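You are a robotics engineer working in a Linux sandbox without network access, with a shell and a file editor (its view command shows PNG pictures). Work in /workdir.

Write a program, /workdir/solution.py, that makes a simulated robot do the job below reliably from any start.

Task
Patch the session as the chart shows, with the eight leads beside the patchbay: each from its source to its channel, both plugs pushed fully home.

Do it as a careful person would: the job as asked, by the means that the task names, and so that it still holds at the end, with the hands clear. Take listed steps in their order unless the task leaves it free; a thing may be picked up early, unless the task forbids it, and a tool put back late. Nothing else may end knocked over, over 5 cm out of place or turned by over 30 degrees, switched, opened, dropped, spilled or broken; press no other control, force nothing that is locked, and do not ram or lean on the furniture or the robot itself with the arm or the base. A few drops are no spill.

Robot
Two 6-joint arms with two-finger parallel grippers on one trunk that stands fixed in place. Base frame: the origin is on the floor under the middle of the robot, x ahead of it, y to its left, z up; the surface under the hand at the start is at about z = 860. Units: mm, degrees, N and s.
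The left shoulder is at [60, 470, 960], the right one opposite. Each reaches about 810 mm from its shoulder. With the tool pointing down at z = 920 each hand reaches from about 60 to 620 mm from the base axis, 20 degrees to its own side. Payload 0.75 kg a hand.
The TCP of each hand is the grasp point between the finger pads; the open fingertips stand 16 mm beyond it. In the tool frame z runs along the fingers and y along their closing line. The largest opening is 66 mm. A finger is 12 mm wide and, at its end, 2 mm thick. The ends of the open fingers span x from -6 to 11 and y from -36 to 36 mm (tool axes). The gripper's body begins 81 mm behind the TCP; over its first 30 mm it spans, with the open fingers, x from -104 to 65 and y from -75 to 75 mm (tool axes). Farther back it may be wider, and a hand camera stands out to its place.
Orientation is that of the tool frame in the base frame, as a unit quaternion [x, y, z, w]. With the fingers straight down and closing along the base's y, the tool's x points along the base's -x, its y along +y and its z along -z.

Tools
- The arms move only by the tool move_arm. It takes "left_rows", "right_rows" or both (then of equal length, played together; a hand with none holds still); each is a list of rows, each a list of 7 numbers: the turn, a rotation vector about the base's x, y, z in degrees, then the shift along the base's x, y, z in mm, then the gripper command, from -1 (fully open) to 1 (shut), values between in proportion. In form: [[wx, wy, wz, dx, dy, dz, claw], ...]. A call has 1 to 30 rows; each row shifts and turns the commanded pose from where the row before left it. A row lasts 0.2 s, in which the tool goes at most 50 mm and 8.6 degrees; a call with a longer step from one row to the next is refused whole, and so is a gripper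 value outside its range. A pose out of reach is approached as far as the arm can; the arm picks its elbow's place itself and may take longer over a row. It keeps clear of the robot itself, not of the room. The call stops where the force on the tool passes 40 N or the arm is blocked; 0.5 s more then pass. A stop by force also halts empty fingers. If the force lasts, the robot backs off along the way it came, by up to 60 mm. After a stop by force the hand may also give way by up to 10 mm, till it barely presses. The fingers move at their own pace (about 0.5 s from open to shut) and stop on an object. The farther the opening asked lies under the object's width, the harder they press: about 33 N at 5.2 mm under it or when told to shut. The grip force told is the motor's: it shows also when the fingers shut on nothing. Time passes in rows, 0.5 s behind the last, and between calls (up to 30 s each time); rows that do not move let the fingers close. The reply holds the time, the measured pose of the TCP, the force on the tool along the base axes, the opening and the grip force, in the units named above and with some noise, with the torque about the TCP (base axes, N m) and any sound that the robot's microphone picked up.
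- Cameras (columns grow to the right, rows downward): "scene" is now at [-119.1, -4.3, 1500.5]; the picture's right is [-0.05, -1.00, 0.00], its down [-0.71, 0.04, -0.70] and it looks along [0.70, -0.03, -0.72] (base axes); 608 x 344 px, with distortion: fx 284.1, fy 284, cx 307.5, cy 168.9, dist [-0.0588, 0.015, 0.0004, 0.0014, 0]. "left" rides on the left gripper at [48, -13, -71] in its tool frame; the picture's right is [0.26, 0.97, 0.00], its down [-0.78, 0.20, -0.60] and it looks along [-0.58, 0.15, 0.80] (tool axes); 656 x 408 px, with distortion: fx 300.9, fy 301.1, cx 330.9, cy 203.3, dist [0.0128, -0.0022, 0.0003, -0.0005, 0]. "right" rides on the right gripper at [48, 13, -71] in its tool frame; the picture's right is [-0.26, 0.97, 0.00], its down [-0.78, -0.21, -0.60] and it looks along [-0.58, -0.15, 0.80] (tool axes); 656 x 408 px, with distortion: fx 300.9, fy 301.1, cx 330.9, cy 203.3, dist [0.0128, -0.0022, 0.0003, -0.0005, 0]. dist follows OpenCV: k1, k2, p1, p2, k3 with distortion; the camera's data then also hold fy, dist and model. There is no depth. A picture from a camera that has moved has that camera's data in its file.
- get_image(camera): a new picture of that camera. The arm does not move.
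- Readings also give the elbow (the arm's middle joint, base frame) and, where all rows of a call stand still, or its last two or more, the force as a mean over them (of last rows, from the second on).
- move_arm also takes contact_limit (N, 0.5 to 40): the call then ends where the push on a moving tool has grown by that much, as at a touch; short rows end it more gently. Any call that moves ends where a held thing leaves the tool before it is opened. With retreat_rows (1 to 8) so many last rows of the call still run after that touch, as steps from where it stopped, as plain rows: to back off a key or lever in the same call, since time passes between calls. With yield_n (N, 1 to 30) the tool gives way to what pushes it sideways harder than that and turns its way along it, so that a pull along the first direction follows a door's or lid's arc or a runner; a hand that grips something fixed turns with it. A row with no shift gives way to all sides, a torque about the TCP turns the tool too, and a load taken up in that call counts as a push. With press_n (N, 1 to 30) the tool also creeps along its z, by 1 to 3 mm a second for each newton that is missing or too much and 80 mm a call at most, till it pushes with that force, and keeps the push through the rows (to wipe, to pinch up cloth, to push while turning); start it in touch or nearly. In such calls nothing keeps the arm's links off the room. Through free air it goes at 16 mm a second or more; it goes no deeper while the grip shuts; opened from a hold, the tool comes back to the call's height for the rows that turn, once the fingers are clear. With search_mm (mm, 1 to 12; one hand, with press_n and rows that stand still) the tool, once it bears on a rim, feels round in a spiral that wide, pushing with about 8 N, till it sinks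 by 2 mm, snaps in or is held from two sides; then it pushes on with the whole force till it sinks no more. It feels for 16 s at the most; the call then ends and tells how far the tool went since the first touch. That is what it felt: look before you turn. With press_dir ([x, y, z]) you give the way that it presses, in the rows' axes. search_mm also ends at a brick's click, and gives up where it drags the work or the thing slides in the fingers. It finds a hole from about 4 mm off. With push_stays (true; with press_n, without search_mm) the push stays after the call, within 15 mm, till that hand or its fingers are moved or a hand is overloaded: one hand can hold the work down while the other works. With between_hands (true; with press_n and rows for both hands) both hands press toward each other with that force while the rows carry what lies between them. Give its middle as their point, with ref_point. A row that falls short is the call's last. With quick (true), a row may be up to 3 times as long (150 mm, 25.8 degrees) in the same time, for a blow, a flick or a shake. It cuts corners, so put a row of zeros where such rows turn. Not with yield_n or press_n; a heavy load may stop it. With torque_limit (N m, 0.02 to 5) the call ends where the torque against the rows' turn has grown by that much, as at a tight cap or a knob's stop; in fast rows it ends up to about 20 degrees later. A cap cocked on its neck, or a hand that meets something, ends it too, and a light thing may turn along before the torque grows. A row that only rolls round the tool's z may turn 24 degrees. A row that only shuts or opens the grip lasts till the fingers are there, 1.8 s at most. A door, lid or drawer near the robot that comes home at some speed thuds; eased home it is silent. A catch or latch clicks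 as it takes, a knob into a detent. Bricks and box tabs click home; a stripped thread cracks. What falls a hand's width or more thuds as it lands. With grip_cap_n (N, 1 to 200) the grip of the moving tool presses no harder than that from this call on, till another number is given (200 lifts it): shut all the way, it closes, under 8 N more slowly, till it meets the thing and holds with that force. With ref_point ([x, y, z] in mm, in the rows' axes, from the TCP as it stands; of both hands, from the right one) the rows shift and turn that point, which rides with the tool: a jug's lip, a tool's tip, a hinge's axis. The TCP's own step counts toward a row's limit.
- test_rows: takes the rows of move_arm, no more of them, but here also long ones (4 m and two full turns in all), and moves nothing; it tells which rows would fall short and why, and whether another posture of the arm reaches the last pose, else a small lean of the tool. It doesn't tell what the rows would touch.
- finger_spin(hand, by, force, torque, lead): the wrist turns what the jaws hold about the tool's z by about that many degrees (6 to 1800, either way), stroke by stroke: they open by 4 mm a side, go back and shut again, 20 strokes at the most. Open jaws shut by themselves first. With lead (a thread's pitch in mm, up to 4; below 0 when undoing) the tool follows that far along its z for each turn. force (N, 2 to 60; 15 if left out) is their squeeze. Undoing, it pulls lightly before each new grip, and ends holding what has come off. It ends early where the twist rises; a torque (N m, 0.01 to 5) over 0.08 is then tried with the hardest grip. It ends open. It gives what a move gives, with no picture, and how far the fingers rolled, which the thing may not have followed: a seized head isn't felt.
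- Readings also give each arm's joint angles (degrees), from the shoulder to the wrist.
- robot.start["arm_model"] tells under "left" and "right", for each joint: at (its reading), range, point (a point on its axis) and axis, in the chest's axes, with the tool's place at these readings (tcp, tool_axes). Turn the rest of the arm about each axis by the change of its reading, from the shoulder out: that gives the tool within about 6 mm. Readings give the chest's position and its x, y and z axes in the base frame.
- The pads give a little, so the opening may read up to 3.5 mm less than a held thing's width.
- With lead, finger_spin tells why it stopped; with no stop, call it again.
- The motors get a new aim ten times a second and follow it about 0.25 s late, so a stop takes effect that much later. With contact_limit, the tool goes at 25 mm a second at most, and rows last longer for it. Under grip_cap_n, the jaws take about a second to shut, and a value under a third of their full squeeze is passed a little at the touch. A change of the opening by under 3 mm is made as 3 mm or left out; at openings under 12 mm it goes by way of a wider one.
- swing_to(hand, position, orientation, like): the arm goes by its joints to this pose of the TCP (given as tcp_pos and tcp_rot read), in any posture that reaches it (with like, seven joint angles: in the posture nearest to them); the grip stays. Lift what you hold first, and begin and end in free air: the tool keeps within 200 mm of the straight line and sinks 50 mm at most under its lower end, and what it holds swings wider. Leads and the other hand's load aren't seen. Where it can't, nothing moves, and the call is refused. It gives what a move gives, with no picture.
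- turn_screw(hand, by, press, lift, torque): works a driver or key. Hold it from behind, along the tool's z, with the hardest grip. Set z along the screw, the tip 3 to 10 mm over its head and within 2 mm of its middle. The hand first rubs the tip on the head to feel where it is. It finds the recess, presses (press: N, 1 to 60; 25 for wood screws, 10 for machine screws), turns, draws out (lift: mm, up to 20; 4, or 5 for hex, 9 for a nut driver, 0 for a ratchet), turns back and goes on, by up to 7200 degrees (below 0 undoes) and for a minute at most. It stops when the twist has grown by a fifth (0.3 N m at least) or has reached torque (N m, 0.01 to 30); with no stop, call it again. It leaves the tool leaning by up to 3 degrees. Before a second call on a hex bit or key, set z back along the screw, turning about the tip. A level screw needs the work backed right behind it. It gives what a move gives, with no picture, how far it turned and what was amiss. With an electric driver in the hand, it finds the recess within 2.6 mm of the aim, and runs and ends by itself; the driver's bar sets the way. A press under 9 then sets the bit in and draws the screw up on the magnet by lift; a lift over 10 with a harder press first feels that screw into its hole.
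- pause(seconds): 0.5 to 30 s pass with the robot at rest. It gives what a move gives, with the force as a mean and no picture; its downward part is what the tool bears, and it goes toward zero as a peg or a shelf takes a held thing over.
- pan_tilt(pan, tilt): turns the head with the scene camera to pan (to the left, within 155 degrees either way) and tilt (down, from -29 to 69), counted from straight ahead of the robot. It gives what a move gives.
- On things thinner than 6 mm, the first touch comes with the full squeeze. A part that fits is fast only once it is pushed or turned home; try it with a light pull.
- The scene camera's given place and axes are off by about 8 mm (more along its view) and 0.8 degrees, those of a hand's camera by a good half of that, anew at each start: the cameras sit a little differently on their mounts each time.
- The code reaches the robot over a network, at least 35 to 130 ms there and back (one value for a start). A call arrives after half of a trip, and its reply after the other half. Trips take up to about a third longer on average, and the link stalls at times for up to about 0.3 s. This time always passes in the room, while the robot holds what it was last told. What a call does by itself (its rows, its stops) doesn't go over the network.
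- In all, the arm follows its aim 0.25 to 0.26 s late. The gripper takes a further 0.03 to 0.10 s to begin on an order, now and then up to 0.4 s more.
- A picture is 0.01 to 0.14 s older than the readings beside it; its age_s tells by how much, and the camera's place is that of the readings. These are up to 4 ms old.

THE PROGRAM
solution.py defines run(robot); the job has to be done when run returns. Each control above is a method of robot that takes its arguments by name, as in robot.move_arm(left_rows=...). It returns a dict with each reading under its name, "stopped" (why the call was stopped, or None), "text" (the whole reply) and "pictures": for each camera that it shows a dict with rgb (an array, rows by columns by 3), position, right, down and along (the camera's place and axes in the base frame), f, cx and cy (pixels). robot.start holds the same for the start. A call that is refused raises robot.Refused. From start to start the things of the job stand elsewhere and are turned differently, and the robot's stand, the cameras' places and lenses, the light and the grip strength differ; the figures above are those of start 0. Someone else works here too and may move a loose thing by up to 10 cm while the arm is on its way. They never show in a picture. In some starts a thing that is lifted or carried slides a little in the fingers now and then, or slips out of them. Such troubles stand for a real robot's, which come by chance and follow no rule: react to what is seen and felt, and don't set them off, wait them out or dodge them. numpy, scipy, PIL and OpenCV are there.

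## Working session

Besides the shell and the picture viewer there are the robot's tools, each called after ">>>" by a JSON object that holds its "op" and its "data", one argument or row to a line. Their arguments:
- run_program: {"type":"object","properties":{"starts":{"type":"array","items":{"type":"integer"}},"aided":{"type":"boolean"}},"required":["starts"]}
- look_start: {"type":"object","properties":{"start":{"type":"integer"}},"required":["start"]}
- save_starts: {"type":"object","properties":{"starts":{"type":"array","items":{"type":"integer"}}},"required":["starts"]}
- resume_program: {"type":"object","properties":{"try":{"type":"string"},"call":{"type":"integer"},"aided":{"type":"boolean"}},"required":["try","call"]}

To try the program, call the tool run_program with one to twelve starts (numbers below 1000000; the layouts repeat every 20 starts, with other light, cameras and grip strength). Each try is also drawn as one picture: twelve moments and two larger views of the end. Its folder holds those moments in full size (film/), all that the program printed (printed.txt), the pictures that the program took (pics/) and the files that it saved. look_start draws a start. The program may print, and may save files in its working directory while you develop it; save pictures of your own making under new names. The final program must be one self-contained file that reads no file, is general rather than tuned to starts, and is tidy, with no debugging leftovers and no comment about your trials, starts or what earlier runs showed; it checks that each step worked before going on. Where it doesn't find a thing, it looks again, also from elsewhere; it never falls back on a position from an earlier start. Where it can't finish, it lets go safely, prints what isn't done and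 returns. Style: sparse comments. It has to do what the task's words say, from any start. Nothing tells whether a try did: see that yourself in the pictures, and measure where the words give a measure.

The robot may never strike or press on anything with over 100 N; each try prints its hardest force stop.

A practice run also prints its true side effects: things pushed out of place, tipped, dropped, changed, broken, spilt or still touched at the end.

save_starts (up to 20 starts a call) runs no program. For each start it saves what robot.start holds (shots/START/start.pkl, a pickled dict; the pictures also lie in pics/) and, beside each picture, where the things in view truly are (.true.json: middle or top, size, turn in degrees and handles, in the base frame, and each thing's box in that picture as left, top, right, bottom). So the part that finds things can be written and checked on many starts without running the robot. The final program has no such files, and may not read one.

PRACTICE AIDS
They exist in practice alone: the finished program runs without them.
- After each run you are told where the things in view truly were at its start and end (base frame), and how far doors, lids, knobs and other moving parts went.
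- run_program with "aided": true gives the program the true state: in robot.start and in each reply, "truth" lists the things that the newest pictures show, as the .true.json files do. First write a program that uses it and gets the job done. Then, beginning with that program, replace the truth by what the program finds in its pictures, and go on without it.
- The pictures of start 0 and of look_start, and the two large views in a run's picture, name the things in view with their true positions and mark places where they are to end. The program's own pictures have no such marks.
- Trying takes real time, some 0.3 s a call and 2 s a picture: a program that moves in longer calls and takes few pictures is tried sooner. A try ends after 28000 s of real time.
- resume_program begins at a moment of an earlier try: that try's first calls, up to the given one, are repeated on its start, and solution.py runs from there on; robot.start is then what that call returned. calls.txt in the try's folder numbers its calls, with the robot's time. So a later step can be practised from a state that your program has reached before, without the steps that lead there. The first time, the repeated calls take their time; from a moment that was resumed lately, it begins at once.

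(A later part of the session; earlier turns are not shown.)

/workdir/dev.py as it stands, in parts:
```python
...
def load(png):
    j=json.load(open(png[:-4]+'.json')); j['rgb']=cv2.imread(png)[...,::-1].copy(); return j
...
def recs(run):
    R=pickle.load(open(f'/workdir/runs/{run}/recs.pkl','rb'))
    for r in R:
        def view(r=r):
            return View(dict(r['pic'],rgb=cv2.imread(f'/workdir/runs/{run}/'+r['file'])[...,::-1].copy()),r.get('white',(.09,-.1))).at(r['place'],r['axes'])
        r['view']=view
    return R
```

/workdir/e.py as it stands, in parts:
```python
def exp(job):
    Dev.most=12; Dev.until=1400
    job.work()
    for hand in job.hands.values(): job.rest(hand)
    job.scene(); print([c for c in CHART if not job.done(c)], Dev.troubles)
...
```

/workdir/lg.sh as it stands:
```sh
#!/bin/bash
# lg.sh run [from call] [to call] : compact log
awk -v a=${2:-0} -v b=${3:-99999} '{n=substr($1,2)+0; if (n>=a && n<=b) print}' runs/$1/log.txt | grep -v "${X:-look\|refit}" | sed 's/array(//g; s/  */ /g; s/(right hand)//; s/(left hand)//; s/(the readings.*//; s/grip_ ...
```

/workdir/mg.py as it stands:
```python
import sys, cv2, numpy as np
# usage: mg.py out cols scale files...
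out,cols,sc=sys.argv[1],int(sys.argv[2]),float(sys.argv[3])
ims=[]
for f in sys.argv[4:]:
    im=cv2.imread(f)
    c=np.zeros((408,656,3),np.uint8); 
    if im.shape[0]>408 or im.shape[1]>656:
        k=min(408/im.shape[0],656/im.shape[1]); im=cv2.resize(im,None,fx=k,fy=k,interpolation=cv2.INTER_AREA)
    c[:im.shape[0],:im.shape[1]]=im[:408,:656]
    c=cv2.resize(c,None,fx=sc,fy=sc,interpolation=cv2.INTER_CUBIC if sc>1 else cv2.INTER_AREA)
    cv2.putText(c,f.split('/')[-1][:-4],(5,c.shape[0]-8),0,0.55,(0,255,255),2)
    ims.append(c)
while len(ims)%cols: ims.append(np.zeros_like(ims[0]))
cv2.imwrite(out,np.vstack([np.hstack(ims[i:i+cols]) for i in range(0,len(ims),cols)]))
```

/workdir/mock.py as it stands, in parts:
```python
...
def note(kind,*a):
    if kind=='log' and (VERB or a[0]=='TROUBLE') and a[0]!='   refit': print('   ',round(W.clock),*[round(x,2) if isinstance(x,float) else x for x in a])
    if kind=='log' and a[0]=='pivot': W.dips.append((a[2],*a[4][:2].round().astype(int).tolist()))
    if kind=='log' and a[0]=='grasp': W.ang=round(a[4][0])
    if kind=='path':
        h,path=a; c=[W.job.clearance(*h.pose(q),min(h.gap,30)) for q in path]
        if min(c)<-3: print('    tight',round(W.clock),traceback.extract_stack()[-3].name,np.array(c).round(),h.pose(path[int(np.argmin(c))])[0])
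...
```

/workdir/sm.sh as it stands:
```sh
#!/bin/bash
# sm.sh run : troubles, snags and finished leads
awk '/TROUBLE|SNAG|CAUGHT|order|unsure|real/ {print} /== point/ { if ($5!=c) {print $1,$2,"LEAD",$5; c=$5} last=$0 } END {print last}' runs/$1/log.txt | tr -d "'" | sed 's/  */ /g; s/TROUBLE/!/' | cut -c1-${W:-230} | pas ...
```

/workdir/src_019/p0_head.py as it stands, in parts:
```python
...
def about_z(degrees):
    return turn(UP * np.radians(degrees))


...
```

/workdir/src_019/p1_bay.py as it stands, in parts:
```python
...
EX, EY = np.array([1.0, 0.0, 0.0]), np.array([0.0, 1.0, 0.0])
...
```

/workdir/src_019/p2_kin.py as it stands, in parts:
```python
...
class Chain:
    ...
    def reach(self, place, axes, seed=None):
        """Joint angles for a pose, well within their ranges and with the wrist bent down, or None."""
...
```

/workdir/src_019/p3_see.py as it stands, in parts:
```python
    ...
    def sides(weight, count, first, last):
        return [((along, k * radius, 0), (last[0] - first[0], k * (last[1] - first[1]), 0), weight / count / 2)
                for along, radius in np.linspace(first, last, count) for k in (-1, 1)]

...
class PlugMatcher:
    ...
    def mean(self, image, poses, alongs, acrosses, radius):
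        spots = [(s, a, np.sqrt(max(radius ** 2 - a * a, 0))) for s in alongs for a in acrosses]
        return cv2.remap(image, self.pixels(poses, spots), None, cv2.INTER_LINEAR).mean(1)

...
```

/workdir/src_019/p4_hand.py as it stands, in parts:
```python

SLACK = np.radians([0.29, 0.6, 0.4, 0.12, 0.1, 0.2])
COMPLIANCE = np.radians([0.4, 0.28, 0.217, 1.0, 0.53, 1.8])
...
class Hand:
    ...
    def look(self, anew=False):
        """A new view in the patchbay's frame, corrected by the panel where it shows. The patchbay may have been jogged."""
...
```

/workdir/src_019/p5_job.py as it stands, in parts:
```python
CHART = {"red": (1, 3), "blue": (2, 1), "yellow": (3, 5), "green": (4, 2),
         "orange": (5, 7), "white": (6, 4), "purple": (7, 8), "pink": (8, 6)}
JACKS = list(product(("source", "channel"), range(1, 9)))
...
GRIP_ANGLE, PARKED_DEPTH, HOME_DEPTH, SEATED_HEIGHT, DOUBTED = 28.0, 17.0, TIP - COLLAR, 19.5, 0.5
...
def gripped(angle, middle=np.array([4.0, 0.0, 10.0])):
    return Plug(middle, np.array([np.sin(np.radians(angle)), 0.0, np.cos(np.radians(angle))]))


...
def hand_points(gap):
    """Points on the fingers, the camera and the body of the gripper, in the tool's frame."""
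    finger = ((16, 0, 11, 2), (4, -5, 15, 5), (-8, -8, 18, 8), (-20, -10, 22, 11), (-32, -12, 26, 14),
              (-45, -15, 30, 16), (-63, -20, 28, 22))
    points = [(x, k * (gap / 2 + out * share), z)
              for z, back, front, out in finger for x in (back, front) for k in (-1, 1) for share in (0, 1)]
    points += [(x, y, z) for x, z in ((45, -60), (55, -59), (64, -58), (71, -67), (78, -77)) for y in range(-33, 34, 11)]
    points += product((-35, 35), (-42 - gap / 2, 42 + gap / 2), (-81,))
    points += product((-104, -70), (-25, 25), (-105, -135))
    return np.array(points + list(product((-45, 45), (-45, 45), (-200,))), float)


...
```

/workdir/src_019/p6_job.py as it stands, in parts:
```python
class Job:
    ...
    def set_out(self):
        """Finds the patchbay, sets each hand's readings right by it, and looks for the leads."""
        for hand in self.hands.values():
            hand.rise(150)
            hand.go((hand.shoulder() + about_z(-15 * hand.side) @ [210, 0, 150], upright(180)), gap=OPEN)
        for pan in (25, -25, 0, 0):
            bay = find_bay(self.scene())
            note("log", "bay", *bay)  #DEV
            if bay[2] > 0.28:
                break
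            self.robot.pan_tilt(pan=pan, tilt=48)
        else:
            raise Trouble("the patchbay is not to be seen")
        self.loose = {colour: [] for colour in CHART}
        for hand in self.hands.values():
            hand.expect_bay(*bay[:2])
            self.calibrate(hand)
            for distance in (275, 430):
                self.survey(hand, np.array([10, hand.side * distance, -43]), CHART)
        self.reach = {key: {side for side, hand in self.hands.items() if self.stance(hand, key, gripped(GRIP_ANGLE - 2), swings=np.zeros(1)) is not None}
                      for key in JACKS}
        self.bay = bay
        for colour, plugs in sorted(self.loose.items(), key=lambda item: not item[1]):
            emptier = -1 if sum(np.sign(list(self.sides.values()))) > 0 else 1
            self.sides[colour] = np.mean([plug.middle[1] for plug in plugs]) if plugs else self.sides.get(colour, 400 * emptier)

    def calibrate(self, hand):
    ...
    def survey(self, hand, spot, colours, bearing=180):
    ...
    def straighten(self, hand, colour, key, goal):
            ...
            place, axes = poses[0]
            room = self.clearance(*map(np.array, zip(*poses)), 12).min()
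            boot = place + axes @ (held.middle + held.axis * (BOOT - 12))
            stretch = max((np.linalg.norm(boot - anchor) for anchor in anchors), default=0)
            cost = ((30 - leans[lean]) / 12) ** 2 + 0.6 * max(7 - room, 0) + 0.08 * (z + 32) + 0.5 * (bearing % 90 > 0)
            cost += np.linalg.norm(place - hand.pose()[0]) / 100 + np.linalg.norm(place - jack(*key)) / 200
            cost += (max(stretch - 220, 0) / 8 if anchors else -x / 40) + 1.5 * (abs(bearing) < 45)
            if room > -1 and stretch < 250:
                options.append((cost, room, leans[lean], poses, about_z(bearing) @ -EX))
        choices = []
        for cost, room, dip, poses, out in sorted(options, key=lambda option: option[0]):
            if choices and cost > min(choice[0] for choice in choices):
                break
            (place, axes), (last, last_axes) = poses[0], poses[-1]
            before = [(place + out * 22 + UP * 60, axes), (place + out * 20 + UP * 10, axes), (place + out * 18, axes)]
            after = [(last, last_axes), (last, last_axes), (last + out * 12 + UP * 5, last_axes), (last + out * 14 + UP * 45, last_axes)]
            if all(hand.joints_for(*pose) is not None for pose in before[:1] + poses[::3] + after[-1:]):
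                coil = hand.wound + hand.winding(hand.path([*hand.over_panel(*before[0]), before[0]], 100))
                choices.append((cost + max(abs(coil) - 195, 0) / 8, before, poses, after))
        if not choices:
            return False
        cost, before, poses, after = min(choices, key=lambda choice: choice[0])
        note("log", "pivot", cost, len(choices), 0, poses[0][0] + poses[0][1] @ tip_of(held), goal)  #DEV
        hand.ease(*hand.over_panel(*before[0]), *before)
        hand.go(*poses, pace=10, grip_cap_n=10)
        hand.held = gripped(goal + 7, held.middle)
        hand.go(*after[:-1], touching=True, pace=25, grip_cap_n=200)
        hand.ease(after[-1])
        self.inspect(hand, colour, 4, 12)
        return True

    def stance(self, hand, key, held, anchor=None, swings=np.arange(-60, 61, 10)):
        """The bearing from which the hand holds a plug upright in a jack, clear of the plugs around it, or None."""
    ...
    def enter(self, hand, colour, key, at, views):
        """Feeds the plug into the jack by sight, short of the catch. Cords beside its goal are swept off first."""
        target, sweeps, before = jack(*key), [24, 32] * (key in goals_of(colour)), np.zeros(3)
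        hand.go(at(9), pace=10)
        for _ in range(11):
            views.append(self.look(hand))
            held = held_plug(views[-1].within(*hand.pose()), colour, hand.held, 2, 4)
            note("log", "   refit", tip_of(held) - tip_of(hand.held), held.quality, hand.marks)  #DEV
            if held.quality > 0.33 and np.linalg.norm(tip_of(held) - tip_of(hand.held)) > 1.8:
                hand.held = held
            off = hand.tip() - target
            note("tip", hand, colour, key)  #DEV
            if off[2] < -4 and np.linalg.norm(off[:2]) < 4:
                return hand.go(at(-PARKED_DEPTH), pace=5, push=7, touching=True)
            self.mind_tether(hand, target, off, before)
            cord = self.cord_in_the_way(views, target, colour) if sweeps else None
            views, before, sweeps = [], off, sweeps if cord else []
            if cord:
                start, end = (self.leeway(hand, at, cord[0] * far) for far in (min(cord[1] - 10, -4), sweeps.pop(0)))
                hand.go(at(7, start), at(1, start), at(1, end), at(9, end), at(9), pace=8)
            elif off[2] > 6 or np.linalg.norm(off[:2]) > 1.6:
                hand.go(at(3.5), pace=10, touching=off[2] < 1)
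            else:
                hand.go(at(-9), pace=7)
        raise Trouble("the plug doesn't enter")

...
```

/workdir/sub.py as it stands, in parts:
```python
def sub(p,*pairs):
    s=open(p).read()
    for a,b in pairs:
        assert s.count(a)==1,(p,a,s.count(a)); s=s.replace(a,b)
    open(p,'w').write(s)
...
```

```bash
cd /workdir && cat sub.py && cat > ed3.py <<'E'
from sub import *
J,H,G='src/p6_job.py','src/p4_hand.py','src/p5_job.py'
sub(H,("SLACK = np.radians([0.29,","SLACK = np.radians([0.21,"))
sub(G,("""    points += product((-35, 35), (-42 - gap / 2, 42 + gap / 2), (-81,))
    points += product((-104, -70), (-25, 25), (-105, -135))
""","""    points += product((-35, 35), (-42 - gap / 2, -26 - gap / 2, 26 + gap / 2, 42 + gap / 2), (-81,))
    points += [(x, y, z) for x, z in ((-34, -81), (-50, -81), (-68, -94), (-86, -105), (-104, -105)) for y in range(-24, 25, 16)]
    points += product((-104,), (-25, 25), (-135,))
"""))
sub(J,("""            for distance in (275, 430):
                self.survey(hand, np.array([10, hand.side * distance, -43]), CHART)
        self.reach = {key: {side for side, hand in self.hands.items() if self.stance(hand, key, gripped(GRIP_ANGLE - 2), swings=np.zeros(1)) is not None}
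                      for key in JACKS}
        self.bay = bay
        for colour, plugs in sorted(self.loose.items(), key=lambda item: not item[1]):
            emptier = -1 if sum(np.sign(list(self.sides.values()))) > 0 else 1
            self.sides[colour] = np.mean([plug.middle[1] for plug in plugs]) if plugs else self.sides.get(colour, 400 * emptier)
""","""            self.look_over(hand)
        for colour in CHART:
            self.sides.setdefault(colour, -400 if sum(np.sign(list(self.sides.values()))) > 0 else 400)
        for key in JACKS:
            self.reach[key] = {side for side, hand in self.hands.items()
                               if self.stance(hand, key, gripped(GRIP_ANGLE - 2), swings=np.zeros(1)) is not None}
        self.bay = bay

    def look_over(self, hand):
        \"\"\"Looks for the leads on a hand's side of the patchbay, and looks further while fewer than half have shown there.\"\"\"
        for count, (x, distance) in enumerate(((-8, 275), (10, 430), (-70, 280), (85, 280), (85, 420))):
            if count < 2 or sum(y * hand.side > 0 for y in self.sides.values()) < len(CHART) / 2:
                self.survey(hand, np.array([x, hand.side * distance, -43]), CHART)
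            for colour, plugs in self.loose.items():
                if plugs:
                    self.sides[colour] = np.mean([plug.middle[1] for plug in plugs])
"""),
("""        for _ in range(11):
            views.append(self.look(hand))""","""        for count in range(12):
            views.append(self.look(hand))"""),
("""            views, before, sweeps = [], off, sweeps if cord else []
""","""            near = np.linalg.norm(off[:2]) < 1.6 + 0.1 * count + 1.2 * (off[2] < -2 < before[2])
            views, before, sweeps = [], off, sweeps if cord else []
"""),
("""            elif off[2] > 6 or np.linalg.norm(off[:2]) > 1.6:
""","""            elif off[2] > 6 or not near:
"""),
("options.append((cost, room, leans[lean], poses, about_z(bearing) @ -EX))","options.append((cost, poses, about_z(bearing) @ -EX))"),
("for cost, room, dip, poses, out in sorted","for cost, poses, out in sorted"),
("        cost, before, poses, after = min(choices, key=lambda choice: choice[0])\n","        _, before, poses, after = min(choices, key=lambda choice: choice[0])\n"),
('note("log", "pivot", cost, len(choices), 0,','note("log", "pivot", _, len(choices), 0,'))
E
python3 ed3.py && sed -i 's/Dev.most=12; Dev.until=1400/Dev.most=14; Dev.until=1700/' e.py && python3 mk.py e.py && cat mock.py | head -60 && time python3 mock.py 0 1 2>&1 | tail -12 | cut -c1-200
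```

```text
def sub(p,*pairs):
    s=open(p).read()
    for a,b in pairs:
        assert s.count(a)==1,(p,a,s.count(a)); s=s.replace(a,b)
    open(p,'w').write(s)
def method(p,name,new,indent='    '):
    import re
    s=open(p).read(); m=re.search(r'^'+indent+r'def '+name+r'\(.*?(?=^\n*(?:'+indent+r'def |def |class |[A-Z#])|\Z)',s,re.S|re.M); assert m,name
    open(p,'w').write(s[:m.start()]+new.strip('\n')+'\n'+s[m.end():])
import sys, pickle, glob, time, traceback
exec(''.join(open(f).read() for f in sorted(glob.glob('/workdir/src/p*.py'))))
np.set_printoptions(precision=1, suppress=True, linewidth=220)
bays=pickle.load(open('/workdir/bays.pkl','rb'))
VERB=False
class W: pass
def note(kind,*a):
    if kind=='log' and (VERB or a[0]=='TROUBLE') and a[0]!='   refit': print('   ',round(W.clock),*[round(x,2) if isinstance(x,float) else x for x in a])
    if kind=='log' and a[0]=='pivot': W.dips.append((a[2],*a[4][:2].round().astype(int).tolist()))
    if kind=='log' and a[0]=='grasp': W.ang=round(a[4][0])
    if kind=='path':
        h,path=a; c=[W.job.clearance(*h.pose(q),min(h.gap,30)) for q in path]
        if min(c)<-3: print('    tight',round(W.clock),traceback.extract_stack()[-3].name,np.array(c).round(),h.pose(path[int(np.argmin(c))])[0])
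class Mock:
    class Refused(Exception): pass
    def __init__(s,k,rng,slip):
        s.start=pickle.load(open(f'/workdir/shots/{k}/start.pkl','rb')); s.rng=rng; s.slip=slip
        s.o,s.yaw=bays[k][:2]; s.F=about_z(s.yaw); s.st=dict(s.start); s.hold={'left':None,'right':None}
        s.plugs={}
        for side,cols in ((1,('red','orange','yellow','purple')),(-1,('blue','white','green','pink'))):
            for i,c in enumerate(cols):
                x=rng.uniform(-60,55); ax=about_z(rng.uniform(-18,18))@-EX
                s.plugs[c]=[[np.array([x,side*(208+75*i+36*j),-43.]),ax,None] for j in (0,1)]
    def reply(s,**kw): return {**s.st,'stopped':None,'heard':'',**kw}
    def get_image(s,camera): return s.reply(pictures=s.start['pictures'])
    def move_arm(s,grip_cap_n=None,contact_limit=None,**kw):
        (k,rows),=kw.items(); n=k[:-5]; h=W.job.hands[1 if n=='left' else -1]; heard=''; stopped=None
        assert 1<=len(rows)<=30
        W.clock+=.5+.2*len(rows); W.calls+=1
        for r in rows: assert np.linalg.norm(r[:3])<=8.6 and np.linalg.norm(r[3:6])<=50 and abs(r[6])<=1
        if np.any(np.array(rows)[:,:6]): q=s.path[-1]
        else: q=h.joints
        p,A,_=h.chain.forward(q); s.st[n+'_tcp_pos']=p; s.st[n+'_tcp_rot']=Rotation.from_matrix(A).as_quat(); s.st[n+'_joint angles']=np.degrees(np.insert(q,2,0))
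        p,A=h.pose(q); gap=(1-rows[-1][6])*33
        if gap<5 and not s.hold[n]:
            for c in s.plugs:
                for pl in s.plugs[c]:
                    if np.linalg.norm(A.T@(pl[0]-p)-PAD)<12 or pl[2] and np.linalg.norm(A.T@(pl[0]-p)-BEYOND)<8: s.hold[n]=[c,pl,A.T@(pl[0]-p)*[1,0,1],unit(A.T@pl[1]*[1,0,1])]
        H=s.hold[n]
        if H:
            c,pl=H[:2]
            if grip_cap_n==10:
                o=max(np.degrees(np.arcsin(np.clip(0,0,1))),0); H[3]=gripped(s.rng.normal(29,5)).axis
            was=pl[0][2]; pl[0],pl[1]=p+A@H[2],A@H[3]; tip=pl[0]+pl[1]*TIP
            pl[2]=next((key for key in JACKS if np.linalg.norm((tip-jack(*key))[:2])<3 and tip[2]<-3),None)
            if pl[2] and tip[2]<-26: heard='snap'; pl[0]=jack(*pl[2])+UP*(COLLAR-1)
            other=[x for x in s.plugs[c] if x is not pl][0]; d=(other[0]-pl[0])*[1,1,0]
            if not other[2] and np.linalg.norm(d)>215:
                other[0]=pl[0]+unit(d)*215; other[0][2]=7+floor_at(other[0]); other[1]=unit(d)
                if 160<abs(other[0][1])<183 and abs(other[0][0])<80: other[0][1:]=np.sign(other[0][1])*183,-43
            if other[2] and np.linalg.norm(other[0]-pl[0])>265: print('    taut',round(W.clock),c,other[2],pl[0])
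            lost=not pl[2] and len(rows)>5 and s.rng.random()<s.slip
            if gap>15 or lost:
                s.hold[n]=None
                if lost: stopped='slip'
                if not pl[2]: pl[0]=np.r_[pl[0][:2],7+floor_at(pl[0])]; pl[1]=about_z(s.rng.uniform(0,360))@EX
            else: gap=12
        s.st[n+'_finger_gap']=gap
        return s.reply(heard=heard,stopped=stopped)
_path=Hand.path
0 OK 8 clock 1187 calls 714 cpu 19 [(1, 25, -168), (1, 0, -168), (1, 25, 168), (6, -63, 57), (1, 25, 168), (1, -63, -19), (1, 25, 168), (1, 25, 169), (1, 25, 168), (1, 25, 168), (1, -30, 168), (1, 25,
1 OK 8 clock 1162 calls 712 cpu 19 [(1, 25, 168), (1, -30, 168), (1, -30, 168), (1, -30, 168), (1, -30, 168), (1, -30, 168), (1, -30, 168), (1, -30, 168), (1, 25, -168), (1, 25, -168), (1, 25, -168), 
real	0m38.067s
user	0m38.229s
sys	0m0.069s
```

```bash
cd /workdir && cp -r src src_020
```

```text
(no output)
```

>>> {"op": "run_program", "data": {
  "starts": [24,36,38,39],
  "aided": true
}}

```text
start 24: the program ran to its end; ended at 1564 s after 1384 calls; force stops 11, the hardest at 46 N; side effects: none; picture: runs/020_start24/film.png
truly, at the start (base frame, mm): red patch lead middle [444.0, 290.0, 904.0]; red patch plug middle [361.0, 303.0, 866.0], turned 89.0 degrees; red patch plug middle [360.0, 267.0, 866.0], turned 89.0 degrees; blue patch lead middle [394.0, -187.0, 863.0]; blue patch plug middle [290.0, -161.0, 866.0], turned 86.0 degrees; blue patch plug middle [287.0, -197.0, 866.0], turned 86.0 degrees; yellow patch lead middle [503.0, 395.0, 863.0]; yellow patch plug middle [418.0, 461.0, 866.0], turned 62.0 degrees; yellow patch plug middle [401.0, 430.0, 866.0], turned 62.0 degrees; green patch lead middle [406.0,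 -323.0, 863.0]; green patch plug middle [300.0, -305.0, 866.0], turned 91.0 degrees; green patch plug middle [300.0, -341.0, 866.0], turned 91.0 degrees; orange patch lead middle [354.0, 332.0, 863.0]; orange patch plug middle [247.0, 346.0, 866.0], turned 90.0 degrees; orange patch plug middle [247.0, 310.0, 866.0], turned 90.0 degrees; white patch lead middle [407.0, -252.0, 863.0]
truly, at the end (base frame, mm): red patch lead middle [322.0, 139.0, 946.0]; red patch plug middle [270.0, 122.0, 916.0], turned -171.0 degrees; red patch plug middle [338.0, 192.0, 916.0], turned 44.0 degrees; blue patch lead middle [270.0, 194.0, 946.0]; blue patch plug middle [333.0, 154.0, 916.0], turned 118.0 degrees; blue patch plug middle [278.0, 198.0, 917.0], turned 100.0 degrees; yellow patch lead middle [284.0, 65.0, 951.0]; yellow patch plug middle [330.0, 116.0, 916.0], turned -5.0 degrees; yellow patch plug middle [262.0, 47.0, 918.0], turned 82.0 degrees; green patch lead middle [300.0, 134.0, 953.0]; green patch plug middle [325.0, 78.0, 916.0], turned -40.0 degrees; green patch plug middle [274.0, 160.0, 916.0], turned 32.0 degrees; orange patch lead middle [286.0, 32.0, 941.0]; orange patch plug middle [321.0, 41.0, 917.0], turned -16.0 degrees; orange patch plug middle [254.0, -29.0, 916.0], turned 179.0 degrees; white patch lead middle [283.0, 64.0, 956.0]
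[] 9

start 36: the program ran to its end; ended at 1271 s after 1115 calls; force stops 2, the hardest at 51 N; side effects: none; picture: runs/020_start36/film.png
truly, at the start (base frame, mm): red patch lead middle [450.0, 212.0, 885.0]; red patch plug middle [356.0, 252.0, 866.0], turned 80.0 degrees; red patch plug middle [350.0, 217.0, 866.0], turned 80.0 degrees; blue patch lead middle [551.0, -226.0, 865.0]; blue patch plug middle [466.0, -208.0, 866.0], turned 97.0 degrees; blue patch plug middle [471.0, -244.0, 866.0], turned 97.0 degrees; yellow patch lead middle [457.0, 394.0, 863.0]; yellow patch plug middle [351.0, 412.0, 866.0], turned 90.0 degrees; yellow patch plug middle [351.0, 376.0, 866.0], turned 90.0 degrees; green patch lead middle [450.0, -377.0, 863.0]; green patch plug middle [344.0, -356.0, 866.0], turned 88.0 degrees; green patch plug middle [343.0, -392.0, 866.0], turned 88.0 degrees; orange patch lead middle [488.0, 301.0, 863.0]; orange patch plug middle [386.0, 335.0, 866.0], turned 81.0 degrees; orange patch plug middle [380.0, 300.0, 866.0], turned 81.0 degrees; white patch lead middle [423.0, -269.0, 863.0]
truly, at the end (base frame, mm): red patch lead middle [342.0, 73.0, 945.0]; red patch plug middle [329.0, 65.0, 916.0], turned -117.0 degrees; red patch plug middle [390.0, 140.0, 916.0], turned -17.0 degrees; blue patch lead middle [371.0, 159.0, 946.0]; blue patch plug middle [330.0, 141.0, 916.0], turned 35.0 degrees; blue patch plug middle [389.0, 102.0, 916.0], turned 115.0 degrees; yellow patch lead middle [349.0, 5.0, 942.0]; yellow patch plug middle [389.0, 65.0, 916.0], turned -4.0 degrees; yellow patch plug middle [328.0, -11.0, 920.0], turned 133.0 degrees; green patch lead middle [364.0, 27.0, 946.0]; green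 patch plug middle [329.0, 103.0, 916.0], turned -131.0 degrees; green patch plug middle [388.0, 27.0, 916.0], turned 49.0 degrees; orange patch lead middle [355.0, -25.0, 938.0]; orange patch plug middle [388.0, -11.0, 916.0], turned 37.0 degrees; orange patch plug middle [327.0, -87.0, 916.0], turned 143.0 degrees; white patch lead middle [347.0, 2.0, 954.0]
['yellow', 'white'] 2

start 38: the program ran to its end; ended at 1650 s after 1436 calls; force stops 2, the hardest at 41 N; side effects: none; picture: runs/020_start38/film.png
truly, at the start (base frame, mm): red patch lead middle [434.0, 98.0, 901.0]; red patch plug middle [347.0, 119.0, 866.0], turned 88.0 degrees; red patch plug middle [346.0, 83.0, 866.0], turned 88.0 degrees; blue patch lead middle [498.0, -352.0, 863.0]; blue patch plug middle [391.0, -368.0, 866.0], turned 110.0 degrees; blue patch plug middle [402.0, -398.0, 866.0], turned 108.0 degrees; yellow patch lead middle [423.0, 250.0, 863.0]; yellow patch plug middle [316.0, 262.0, 866.0], turned 93.0 degrees; yellow patch plug middle [318.0, 227.0, 866.0], turned 93.0 degrees; green patch lead middle [407.0, -524.0, 863.0]; green patch plug middle [301.0, -506.0, 866.0], turned 90.0 degrees; green patch plug middle [301.0, -542.0, 866.0], turned 90.0 degrees; orange patch lead middle [364.0, 147.0, 863.0]; orange patch plug middle [260.0, 164.0, 866.0], turned 85.0 degrees; orange patch plug middle [256.0, 128.0, 866.0], turned 85.0 degrees; white patch lead middle [375.0, -436.0, 863.0]
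truly, at the end (base frame, mm): red patch lead middle [302.0, -58.0, 940.0]; red patch plug middle [267.0, -77.0, 917.0], turned 59.0 degrees; red patch plug middle [329.0, -3.0, 916.0], turned 7.0 degrees; blue patch lead middle [293.0, -23.0, 944.0]; blue patch plug middle [328.0, -41.0, 916.0], turned 52.0 degrees; blue patch plug middle [269.0, -2.0, 916.0], turned 80.0 degrees; yellow patch lead middle [288.0, -122.0, 944.0]; yellow patch plug middle [327.0, -79.0, 916.0], turned -21.0 degrees; yellow patch plug middle [265.0, -153.0, 916.0], turned 49.0 degrees; green patch lead middle [290.0, -118.0, 963.0]; green patch plug middle [268.0, -40.0, 916.0], turned 180.0 degrees; green patch plug middle [326.0, -117.0, 916.0], turned 42.0 degrees; orange patch lead middle [307.0, -220.0, 940.0]; orange patch plug middle [325.0, -155.0, 916.0], turned -115.0 degrees; orange patch plug middle [262.0, -229.0, 916.0], turned 4.0 degrees; white patch lead middle [288.0, -137.0, 957.0]
^^^^^^^^^^^^^^^
  File "solution.py", line 1793, in exp
    job.work()
    ~~~~~~~~^^
  File "solution.py", line 1678, in work
    self.patch_all(order)
    ~~~~~~~~~~~~~~^^^^^^^
  File "solution.py", line 1686, in patch_all
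    self.patch(colour)
    ~~~~~~~~~~^^^^^^^^
  File "solution.py", line 1651, in patch
    note("log", "TROUBLE", trouble)  #DEV
    ~~~~^^^^^^^^^^^^^^^^^^^^^^^^^^^
  File "solution.py", line 1735, in note
    if Dev.troubles>=Dev.most: raise RuntimeError('enough troubles')
                               ^^^^^^^^^^^^^^^^^^^^^^^^^^^^^^^^^^^^^
RuntimeError: enough troubles

start 39: the program ran to its end; ended at 1310 s after 1202 calls; force stops 1, the hardest at 42 N; side effects: none; picture: runs/020_start39/film.png
truly, at the start (base frame, mm): red patch lead middle [407.0, 138.0, 863.0]; red patch plug middle [300.0, 144.0, 866.0], turned 96.0 degrees; red patch plug middle [304.0, 109.0, 866.0], turned 96.0 degrees; blue patch lead middle [536.0, -343.0, 863.0]; blue patch plug middle [450.0, -323.0, 866.0], turned 76.0 degrees; blue patch plug middle [441.0, -358.0, 866.0], turned 76.0 degrees; yellow patch lead middle [477.0, 292.0, 863.0]; yellow patch plug middle [370.0, 310.0, 866.0], turned 90.0 degrees; yellow patch plug middle [370.0, 274.0, 866.0], turned 90.0 degrees; green patch lead middle [421.0, -477.0, 863.0]; green patch plug middle [315.0, -457.0, 866.0], turned 89.0 degrees; green patch plug middle [314.0, -493.0, 866.0], turned 89.0 degrees; orange patch lead middle [564.0, 218.0, 863.0]; orange patch plug middle [458.0, 239.0, 866.0], turned 88.0 degrees; orange patch plug middle [457.0, 203.0, 866.0], turned 88.0 degrees; white patch lead middle [428.0, -394.0, 863.0]
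truly, at the end (base frame, mm): red patch lead middle [389.0, -40.0, 942.0]; red patch plug middle [332.0, -46.0, 916.0], turned -87.0 degrees; red patch plug middle [398.0, 25.0, 916.0], turned -16.0 degrees; blue patch lead middle [354.0, 3.0, 957.0]; blue patch plug middle [395.0, -13.0, 916.0], turned -174.0 degrees; blue patch plug middle [339.0, 30.0, 916.0], turned -50.0 degrees; yellow patch lead middle [355.0, -59.0, 941.0]; yellow patch plug middle [392.0, -51.0, 916.0], turned -19.0 degrees; yellow patch plug middle [326.0, -121.0, 916.0], turned 116.0 degrees; green patch lead middle [342.0, -78.0, 958.0]; green patch plug middle [335.0, -8.0, 916.0], turned -137.0 degrees; green patch plug middle [389.0, -88.0, 916.0], turned 42.0 degrees; orange patch lead middle [342.0, -197.0, 940.0]; orange patch plug middle [319.0, -197.0, 916.0], turned 112.0 degrees; white patch lead middle [346.0, -99.0, 957.0]; white patch plug middle [329.0, -84.0, 916.0], turned -88.0 degrees
[] 2
```

```bash
cd /workdir; for s in 24 36 38 39; do echo "== $s"; W=260 ./sm.sh 020_start$s; done; ls runs/020_start24 | grep -v ck_
```

```text
== 24
[21 33] order (blue, red, orange, yellow, purple, white, green, pink) {1: s1s2s3s4s5s6s7s8c1c2c3c4c5c6c7c8, -1: s3s4s5s6s7s8c3c4c5c6c7c8} [21 33] LEAD start [29 45] LEAD blue [188 214] LEAD red [295 335] LEAD orange [394 442] LEAD yellow [511 576] ! a plug doesnt come out [544 608] ! a plug doesnt come out [578 642] ! a plug doesnt come out [612 676] ! a plug doesnt come out [645 708] ! a plug doesnt come out [678 741] ! a plug doesnt come out [713 775] ! a plug doesnt come out [745 806] ! a plug doesnt come out [809 887] LEAD purple [957 1046] LEAD white [1023 1127] ! a cord is caught [1118 1263] LEAD green [1277 1441] LEAD pink [1380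 1559] unsure {(source, 7), (channel, 6), (source, 2), (source, 5), (source, 8), (source, 3), (source, 6)} [1384 1564] real 11736.52 [1369 1543] == point pink {c1: bl0, s2: bl0, s1: re0, c3: re0, s5: or0, c7: or0, s3: ye0, c5: ye0, c8: pu0, s7: pu0, s6: wh0, c4: wh0, s4: gr0, c2: gr0, s8: pi0, c6: pi0}
== 36
[21 36] order (blue, red, orange, yellow, purple, white, green, pink) {1: s1s2s3s4s5s6c1c2c3c4c5c6c7, -1: s3s4s5s6s7s8c2c3c4c5c6c7c8} [21 36] LEAD start [29 47] LEAD blue [34 56] ! the arm was stopped [221 255] LEAD red [312 357] LEAD orange [417 470] LEAD yellow [524 590] ! the plug doesnt go home [579 650] LEAD purple [750 837] LEAD white [840 945] LEAD green [952 1077] LEAD pink [1049 1191] unsure {(source, 7), (source, 2)} [1066 1209] LEAD yellow [1072 1214] LEAD white [1083 1232] unsure {(source, 7), (source, 6), (source, 2), (channel, 4)} [1100 1250] LEAD yellow [1111 1266] unsure {(source, 7), (source, 6), (source, 2)} [1115 1271] real 9710.13 [1100 1250] == point yellow {c1: bl0, s2: bl0, s1: re0, c3: re0, s5: or0, c7: or0, s3: ye0, c5: ye0, s7: pu0, c8: pu0, s6: wh0, c4: wh0, s4: gr0, c2: gr0, s8: pi0, c6: pi0}
== 38
[23 42] order (red, orange, yellow, purple, blue, white, green, pink) {1: s1s2s3c1c2c3c4, -1: s1s2s3s4s5s6s7s8c1c2c3c4c5c6c7c8} [23 42] LEAD start [31 54] LEAD red [67 97] ! the arm was stopped [79 110] ! a cord is caught [169 225] LEAD orange [213 278] ! a cord is caught [293 385] ! the fingers have caught a cord with the plug [388 470] LEAD yellow [519 606] LEAD purple [620 717] ! the plug is held back [752 849] LEAD blue [894 995] LEAD white [984 1097] LEAD green [1095 1217] LEAD pink [1214 1344] ! the plug doesnt go home [1274 1406] ! the plug doesnt go home [1295 1433] ! the plug is held back [1308 1446] ! the plug has to be gripped anew [1313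 1455] ! a plug is not where it was [1351 1508] ! a plug doesnt come out [1376 1544] ! a cord is caught [1413 1619] ! the fingers missed the plug [1436 1650] ! the plug cant be seen in the fingers  self.patch_all(order)  note("log", "!", trouble) #DEV [1436 1650] real 12405.89 [1416 1622] == point pink {s1: re0, c3: re0, c7: or0, s5: or0, s3: ye0, c5: ye0, s7: pu0, c8: pu0, c1: bl0, s2: bl0, s6: wh0, c4: wh0, s4: gr0, c2: gr0, s8: pi3}
== 39
[25 44] order (red, orange, yellow, purple, blue, white, green, pink) {1: s1s2s3c1c2c3c4, -1: s1s2s3s4s5s6s7s8c1c2c3c4c5c6c7c8} [25 44] LEAD start [33 56] LEAD red [114 148] LEAD orange [293 326] LEAD yellow [424 457] LEAD purple [539 581] ! the fingers have caught a cord with the plug [551 596] ! the fingers have caught a cord with the plug [623 668] LEAD blue [773 829] LEAD white [885 953] LEAD green [1008 1074] LEAD pink [1143 1214] unsure {(channel, 3), (source, 6), (source, 2), (source, 5)} [1171 1267] LEAD green [1181 1282] unsure {(channel, 3), (source, 6), (source, 2), (source, 5)} [1198 1305] unsure {(source, 7), (channel, 3), (source, 6), (source, 2), (source, 5)} [1202 1310] real 9837.85 [1187 1288] == point green {s1: re0, c3: re0, c7: or0, s5: or0, s3: ye0, c5: ye0, s7: pu0, c8: pu0, c1: bl0, s2: bl0, s6: wh0, c4: wh0, s4: gr0, c2: gr0, s8: pi0, c6: pi0}
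calls.pkl
calls.txt
film
film.png
im
log.txt
pics
printed.txt
recs.pkl
solution.py
start.pkl
```

```bash
cd /workdir && cat > fin.py <<'E'
import sys,pickle,numpy as np
for run in sys.argv[1:]:
    R=pickle.load(open(f'runs/{run}/recs.pkl','rb')); D={}
    for r in R[-40:]:
        for t in r['truth'] or []:
            if 'patch plug' in t['name']: D[(t['name'][:2],round(t['centre'][0]/25),round(t['centre'][1]/25))]=(t['centre'],t['tilt'])
    print(run,' '.join(f"{k[0]}{v[0][2]:.0f}/{v[1]}" for k,v in sorted(D.items())))
print([t for t in R[-1]['truth'] if 'patch' in t['name']][:2])
E
python3 fin.py 020_start{24,36,38,39}; cut -c1-300 runs/020_start24/printed.txt; X="look\|refit\|cords\|tight" W=170 ./lg.sh 020_start24 455 548
```

```text
020_start24 bl917/0 bl916/0 gr916/0 gr916/0 or916/0 or917/0 re916/0 re916/0 ye918/1 ye916/0
020_start36 bl916/0 bl916/0 gr916/0 gr916/0 or916/0 or916/0 re916/0 re916/0 ye920/1 ye916/0
020_start38 bl916/0 bl916/0 gr916/0 gr916/0 or916/0 or916/0 or916/0 re917/0 re916/0 ye916/0 ye916/0
020_start39 bl916/0 bl916/0 gr916/0 gr916/0 or916/0 or916/0 re916/0 re916/0 wh916/0 ye916/0 ye916/0
[{'name': 'red patch lead', 'centre': [389.0, -40.0, 942.0], 'corners': [[326.0, -53.0, 962.0], [410.0, -83.0, 929.0], [425.0, -56.0, 912.0], [398.0, 25.0, 957.0]], 'top_z': 974.0}, {'name': 'red patch plug', 'centre': [332.0, -46.0, 916.0], 'size': [14.0, 14.0, 72.0], 'yaw': -87.0, 'tilt': 0, 'foot_top_z': [880.0, 952.0]}]
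[] 9
[455 517] mv l 3 [ 325.9 238.9 1042.7] F [ 8.8 -5.5 3. ] gap 11.7 32.8 
[456 518] mv l 3 [ 317.1 219.8 1040.4] F [ 8.2 -6.2 2.6] gap 11.7 33.5 
[457 519] mv l 3 [ 311.6 200.6 1042.2] F [ 7. -6.8 2.6] gap 11.7 33.1 
[458 520] mv l 3 [ 302.9 179.5 1040.2] F [ 7.2 -6.8 3.3] gap 11.7 33.2 
[459 522] mv l 3 [ 298. 159.2 1042. ] F [ 6.8 -7.4 3.1] gap 11.7 33.2 
[460 523] mv l 3 [ 289.7 139.1 1038.7] F [0.1 0.8 2.9] gap 11.7 33.2 
[461 524] mv l 3 [ 283.4 94.8 1043.7] F [-4.4 7.8 -5.6] gap 11.7 33.3 
[462 525] mv l 1 [ 282.7 63.3 1052.2] F [-4.5 9. -5.1] gap 11.7 32.8 
[463 526] mv l 1 [ 279.5 32.6 1056. ] F [-3.8 10.4 -5.7] gap 11.7 32.9 
[464 526] mv l 1 [ 280.1 31.9 1026.9] F [ 2.2 -2.1 4.6] gap 11.7 32.3 
[465 527] mv l 1 [277.9 32.5 992. ] F [ 1. -0.9 3.8] gap 11.7 32.6 
[466 527] held [6.8 0.3 6.7] angle 26.75 side -0.19 q 0.52 tip [-34.3 -20.7 25.4] [([37, 62, 13], 1), ([-26, -17, 66], 1)]
[466 527] now wound 115.48
[467 528] mv l 2 [283.7 34.7 976.1] F [ 0.8 -2.2 3.9] gap 11.7 32.8 
[468 528] T (C, 5) tip [1.7 0.7 9.6] lean [-0.3 -0.1] ([280.0, 31.0, 957.0], 1)
[469 532] mv l 13 [282.1 35.3 973.3] F [-6.4 9.6 -3. ] gap 11.7 32.9 
[470 532] T (C, 5) tip [0.1 1.6 6.7] lean [-0.3 0.3] ([278.0, 31.0, 954.0], 1)
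[471 536] mv l 15 [282.2 34.1 975. ] F [-7.4 10.5 -2.7] gap 11.7 33.3 
[472 536] T (C, 5) tip [ 0.4 -0.3 8.6] lean [-0.1 -0.3] ([279.0, 30.0, 956.0], 2)
[473 537] mv l 1 [283. 33.3 971.9] F [-2. -0.8 3.2] gap 11.7 32.4 
[474 537] T (C, 5) tip [ 1. -0.9 5.2] lean [-0. -0.3] ([279.0, 29.0, 952.0], 1)
[475 539] mv l 3 [282.4 33.6 958.8] F [ 1.5 -2.1 3.6] gap 11.7 33.3 
[476 539] T (C, 5) tip [ 0.4 -0.2 -7.8] lean [-0.1 0.1] ([279.0, 30.0, 939.0], 1)
[477 540] mv l 2 [282.3 34. 947.9] F [ 0.6 -2.7 9.8] gap 11.7 33.1 
[478 541] mv l 1 [282.4 33.8 947.7] F [ 2. -4.4 4.7] gap 11.7 33.4 
[479 542] mv l 1 [282.2 33.9 947.7] F [ 1.6 -2.1 1.1] gap 23.9 0.1 
[480 544] mv l 5 [ 264.5 71.4 1058.5] F [-1. -0.1 -6.5] gap 23.9 0.0 
[480 544] == point yellow {c1: bl0, s2: bl0, s1: re0, c3: re0, s5: or0, c7: or0, s3: ye2, c5: ye11}
[481 546] mv l 3 [ 292.6 66.2 1044.5] F [-7.9 10.8 -4.9] gap 65.5 0.0 
[483 547] mv l 3 [270.7 58.5 997.5] F [ 6.5 -9.9 1.2] gap 27.6 0.0 
[484 547] standing yellow (C, 5) [ 0.1 -0.3 13. ] [-0.2 -0.2] q 0.45 ([279.0, 29.0, 929.0], 1)
[485 548] mv l 3 [276.7 41.4 986.1] F [-5.9 8. -2.3] gap 27.6 0.0 
[486 549] mv l 1 [281.2 33.7 978.4] F [-3.6 7. -0.5] gap 27.6 0.1 
[487 550] mv l 1 [281.4 33.4 978.3] F [-4. 10.6 0.2] gap 6.2 32.1 
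[487 550] closed at [ 0.4 -0.8 4.1] gap 6.2
[488 552] mv l 6 [282.5 33.5 974.2] F [ 2.2 -6. 19. ] gap 6.2 33.3 
[489 552] standing yellow (C, 5) [-0. -0.4 11.2] [-0.4 -0.2] q 0.47 ([279.0, 29.0, 927.0], 1)
[489 552] pushed [ 0.9 -2.1 13.6] 16 19 False 12.25 [0. 0.]
[490 554] mv l 6 [283.1 34.2 965.6] F [ 3.2 -8.4 23.7] gap 6.2 32.8 
[491 554] standing yellow (C, 5) [-0.1 0.5 3.9] [ 0.1 -0.6] q 0.42 ([279.0, 29.0, 919.0], 1)
[491 554] pushed [ 1.4 -1.6 4.8] 23 24 False 4.99 [0. 0.]
[492 556] mv l 5 [283.2 34.3 962.2] F [ 0.3 -4.2 30.1] gap 6.2 33.1 
[493 556] standing yellow (C, 5) [ 0.5 -0.3 1. ] [-1.5 0.1] q 0.41 ([279.0, 29.0, 918.0], 1)
[493 556] pushed [ 1.3 -1.3 1.4] 30 30 False 2.12 [0. 0.]
[494 558] mv l 5 [283. 33.8 963.5] F [-0.4 0. 0.2] gap 6.2 33.0 stopped in row 2 : the force on the tool passed its limit at 46 N 
[495 558] standing yellow (C, 5) [0.2 0.1 3.5] [-0.5 -0.2] q 0.42 ([279.0, 29.0, 919.0], 1)
[495 558] pushed [ 1.4 -1.7 2.8] 50 43 False 4.58 [0. 0.]
[496 559] mv l 1 [282.9 33.8 963.5] F [-1.7 5. -0.2] gap 6.2 32.9 
[497 560] mv l 1 [282.8 33.8 963.8] F [ 0.5 -1.8 1. ] gap 24.2 0.0 
[498 562] mv l 5 [ 265.4 66.2 1053.4] F [-0.2 0.7 -5.3] gap 24.2 0.1 
[499 563] mv l 3 [ 292.1 65.4 1044.2] F [-7. 10.9 -5.5] gap 66.0 0.1 
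[501 565] mv l 3 [270.4 58.9 998.1] F [ 6.4 -9.9 1.7] gap 28.1 0.0 
[502 565] standing yellow (C, 5) [ 0.4 -0.3 2.9] [-1.1 0.5] q 0.44 ([279.0, 29.0, 919.0], 1)
[503 567] mv l 4 [277.6 40.7 950.5] F [-4.1 6.9 0.3] gap 28.1 0.1 
[504 568] mv l 1 [281.2 36.3 939.7] F [-5.8 9. -0.7] gap 28.1 0.1 
[505 569] mv l 1 [281.4 35.9 939.7] F [-7.4 9.2 -1.1] gap 11.7 32.9 
[505 569] picked at [ 3.7 -0.7 8.2]
[506 570] mv l 3 [280.9 36.6 941.6] F [ 0.2 -4.9 -22.6] gap 11.7 32.4 
[507 571] mv l 4 [278.1 39.1 942.3] F [ 1.3 -4.2 -23.5] gap 11.7 32.4 
[508 572] mv l 2 [279. 38. 942.1] F [-1.8 2.5 11.9] gap 11.7 33.2 
[509 573] mv l 1 [278.9 38.2 942.1] F [-2. 2. 2.] gap 11.7 32.8 
[510 574] mv l 1 [278.1 38.7 941.4] F [-2.1 1.1 1.5] gap 23.7 0.0 
[511 576] mv l 5 [ 260.7 80.3 1058.5] F [-1.3 0.2 -6.2] gap 23.9 0.1 
[511 576] TROUBLE a plug doesnt come out
[512 576] bay [287.9 40.8 910. ] -2.0 0.48 0.49
[512 576] == point yellow {c1: bl0, s2: bl0, s1: re0, c3: re0, s5: or0, c7: or0, s3: ye2, c5: ye4}
[513 578] mv l 5 [ 280.4 55.5 1043.8] F [-4.6 12.5 -5.9] gap 66.0 0.0 
[515 579] mv l 3 [260. 52.1 998.2] F [ 4.9 -12. 1.5] gap 28.1 0.1 
[516 579] standing yellow (C, 5) [0.2 0. 5.3] [ 0.4 -0. ] q 0.49 ([276.0, 31.0, 921.0], 1)
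[517 581] mv l 3 [273.1 43.3 979.7] F [-0.7 1.6 3.5] gap 28.1 0.0 
[518 582] mv l 1 [280.2 37.8 969.9] F [-5.7 10.1 -2.2] gap 27.8 0.1 
[519 583] mv l 1 [281.1 37.4 969.9] F [-5.1 12.2 -0.8] gap 6.2 33.0 
[519 583] closed at [ 0.1 -0.3 2.9] gap 6.2
[520 584] mv l 6 [282.3 37. 967. ] F [ 0.4 -3.7 19.4] gap 6.5 32.6 
[521 584] standing yellow (C, 5) [-0. -0.4 5.3] [0. 0.2] q 0.49 ([277.0, 31.0, 921.0], 1)
[521 584] pushed [ 2. -1.7 5.9] 16 19 False 6.44 [0. 0.]
[522 586] mv l 5 [282.9 37.4 964.3] F [ 0.4 -3.7 29.7] gap 6.2 33.3 
[523 586] standing yellow (C, 5) [-0.7 0.3 4.6] [ 1.4 -0.8] q 0.43 ([277.0, 31.0, 919.0], 1)
[523 586] pushed [ 2.5 -1.4 3.2] 23 30 False 5.65 [0. 0.]
[524 589] mv l 5 [282.9 37.3 963.3] F [ 1.4 -6.3 31.8] gap 6.2 33.0 
[525 589] standing yellow (C, 5) [ 0.3 -0.2 2.3] [-0.9 -0.2] q 0.4 ([277.0, 31.0, 918.0], 1)
[525 589] pushed [ 2.6 -1.4 2. ] 26 32 False 3.36 [0. 0.]
[526 590] mv l 6 [282.6 37.3 962.8] F [-0.4 0.4 1.3] gap 6.2 33.0 stopped in row 3 : the force on the tool passed its limit at 43 N 
[527 590] standing yellow (C, 5) [ 0.4 -0.3 1.8] [-1.1 -0.3] q 0.39 ([277.0, 31.0, 918.0], 1)
[527 590] pushed [ 2.6 -1.3 1.7] 50 43 False 2.94 [0. 0.]
[528 591] mv l 1 [282.6 37.3 962.9] F [-1.2 0.6 -0.3] gap 6.2 32.9 
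[529 592] mv l 1 [283.4 37.6 963.7] F [ 1.4 -0.4 0.8] gap 24.2 0.0 
[530 594] mv l 5 [ 251.8 57. 1054.1] F [-0.2 1.1 -6.2] gap 24.2 0.1 
[531 595] mv l 3 [ 279.4 56.1 1044.9] F [-6.7 12. -5.5] gap 65.8 0.0 
[533 596] mv l 3 [259.2 52.6 998. ] F [ 5.1 -11.8 1.1] gap 27.8 0.0 
[534 596] standing yellow (C, 5) [ 0.5 -0.1 2.4] [-0.8 -0.1] q 0.42 ([277.0, 31.0, 919.0], 1)
[535 598] mv l 4 [274. 42.6 951.8] F [-0.2 -1.2 5.1] gap 27.8 0.0 
[536 599] mv l 1 [279.7 39.3 939.5] F [-4.4 10. -0.5] gap 27.8 0.0 
[537 600] mv l 1 [282.6 37.5 941.4] F [-3.7 7.7 -2.7] gap 27.8 0.2 
[538 601] mv l 1 [282.8 37.2 941.8] F [-2.5 5.1 0.1] gap 12.2 33.4 
[538 601] picked at [ 7.2 -0.4 8.5]
[539 602] mv l 3 [282.1 37.9 944.3] F [ -2.6 3.4 -22.5] gap 12.0 32.7 
[540 603] mv l 3 [279.9 39.2 945.6] F [ -1.9 3.7 -23.3] gap 11.7 32.5 
[541 604] mv l 2 [281. 38.3 945.4] F [-3.4 2.1 13.2] gap 11.7 32.7 
[542 605] mv l 1 [281. 38.4 945.4] F [-2.3 2. 7.4] gap 11.7 33.1 
[543 606] mv l 1 [280.3 38.6 945.5] F [-1.1 2.4 0.6] gap 23.7 0.1 
[544 608] mv l 5 [ 246.4 61.3 1056.9] F [-0.2 0.9 -6.5] gap 23.9 0.0 
[544 608] TROUBLE a plug doesnt come out
[545 608] bay [285.5 41.8 910. ] -2.0 0.33 0.32
[545 608] == point yellow {c1: bl0, s2: bl0, s1: re0, c3: re0, s5: or0, c7: or0, s3: ye2, c5: ye3}
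[546 610] mv l 7 [ 296.1 70.1 1046.1] F [-8.2 9.7 -5.6] gap 65.5 0.1 
[548 612] mv l 3 [270.1 61.2 998.2] F [ 6. -9.7 1. ] gap 27.6 0.1 
```

```bash
cd /workdir && d=runs/020_start24/im; python3 mg.py v/a.png 3 0.9 $d/0466_l.png $d/0468_l.png $d/0470_l.png $d/0472_l.png $d/0474_l.png $d/0476_l.png $d/0482_l.png $d/0484_l.png $d/0495_l.png $d/0500_l.png $d/0502_l.png $d/0514_l.png; grep "cords" runs/020_start24/log.txt | awk -F'[][ ]' '$2>460 && $2<480'
```

```text
[468 528]    cords [(0.96, -170, 0.5), (0.9, -180, 0.5)]
[470 532]    cords [(0.69, -160, 0.5)]
```

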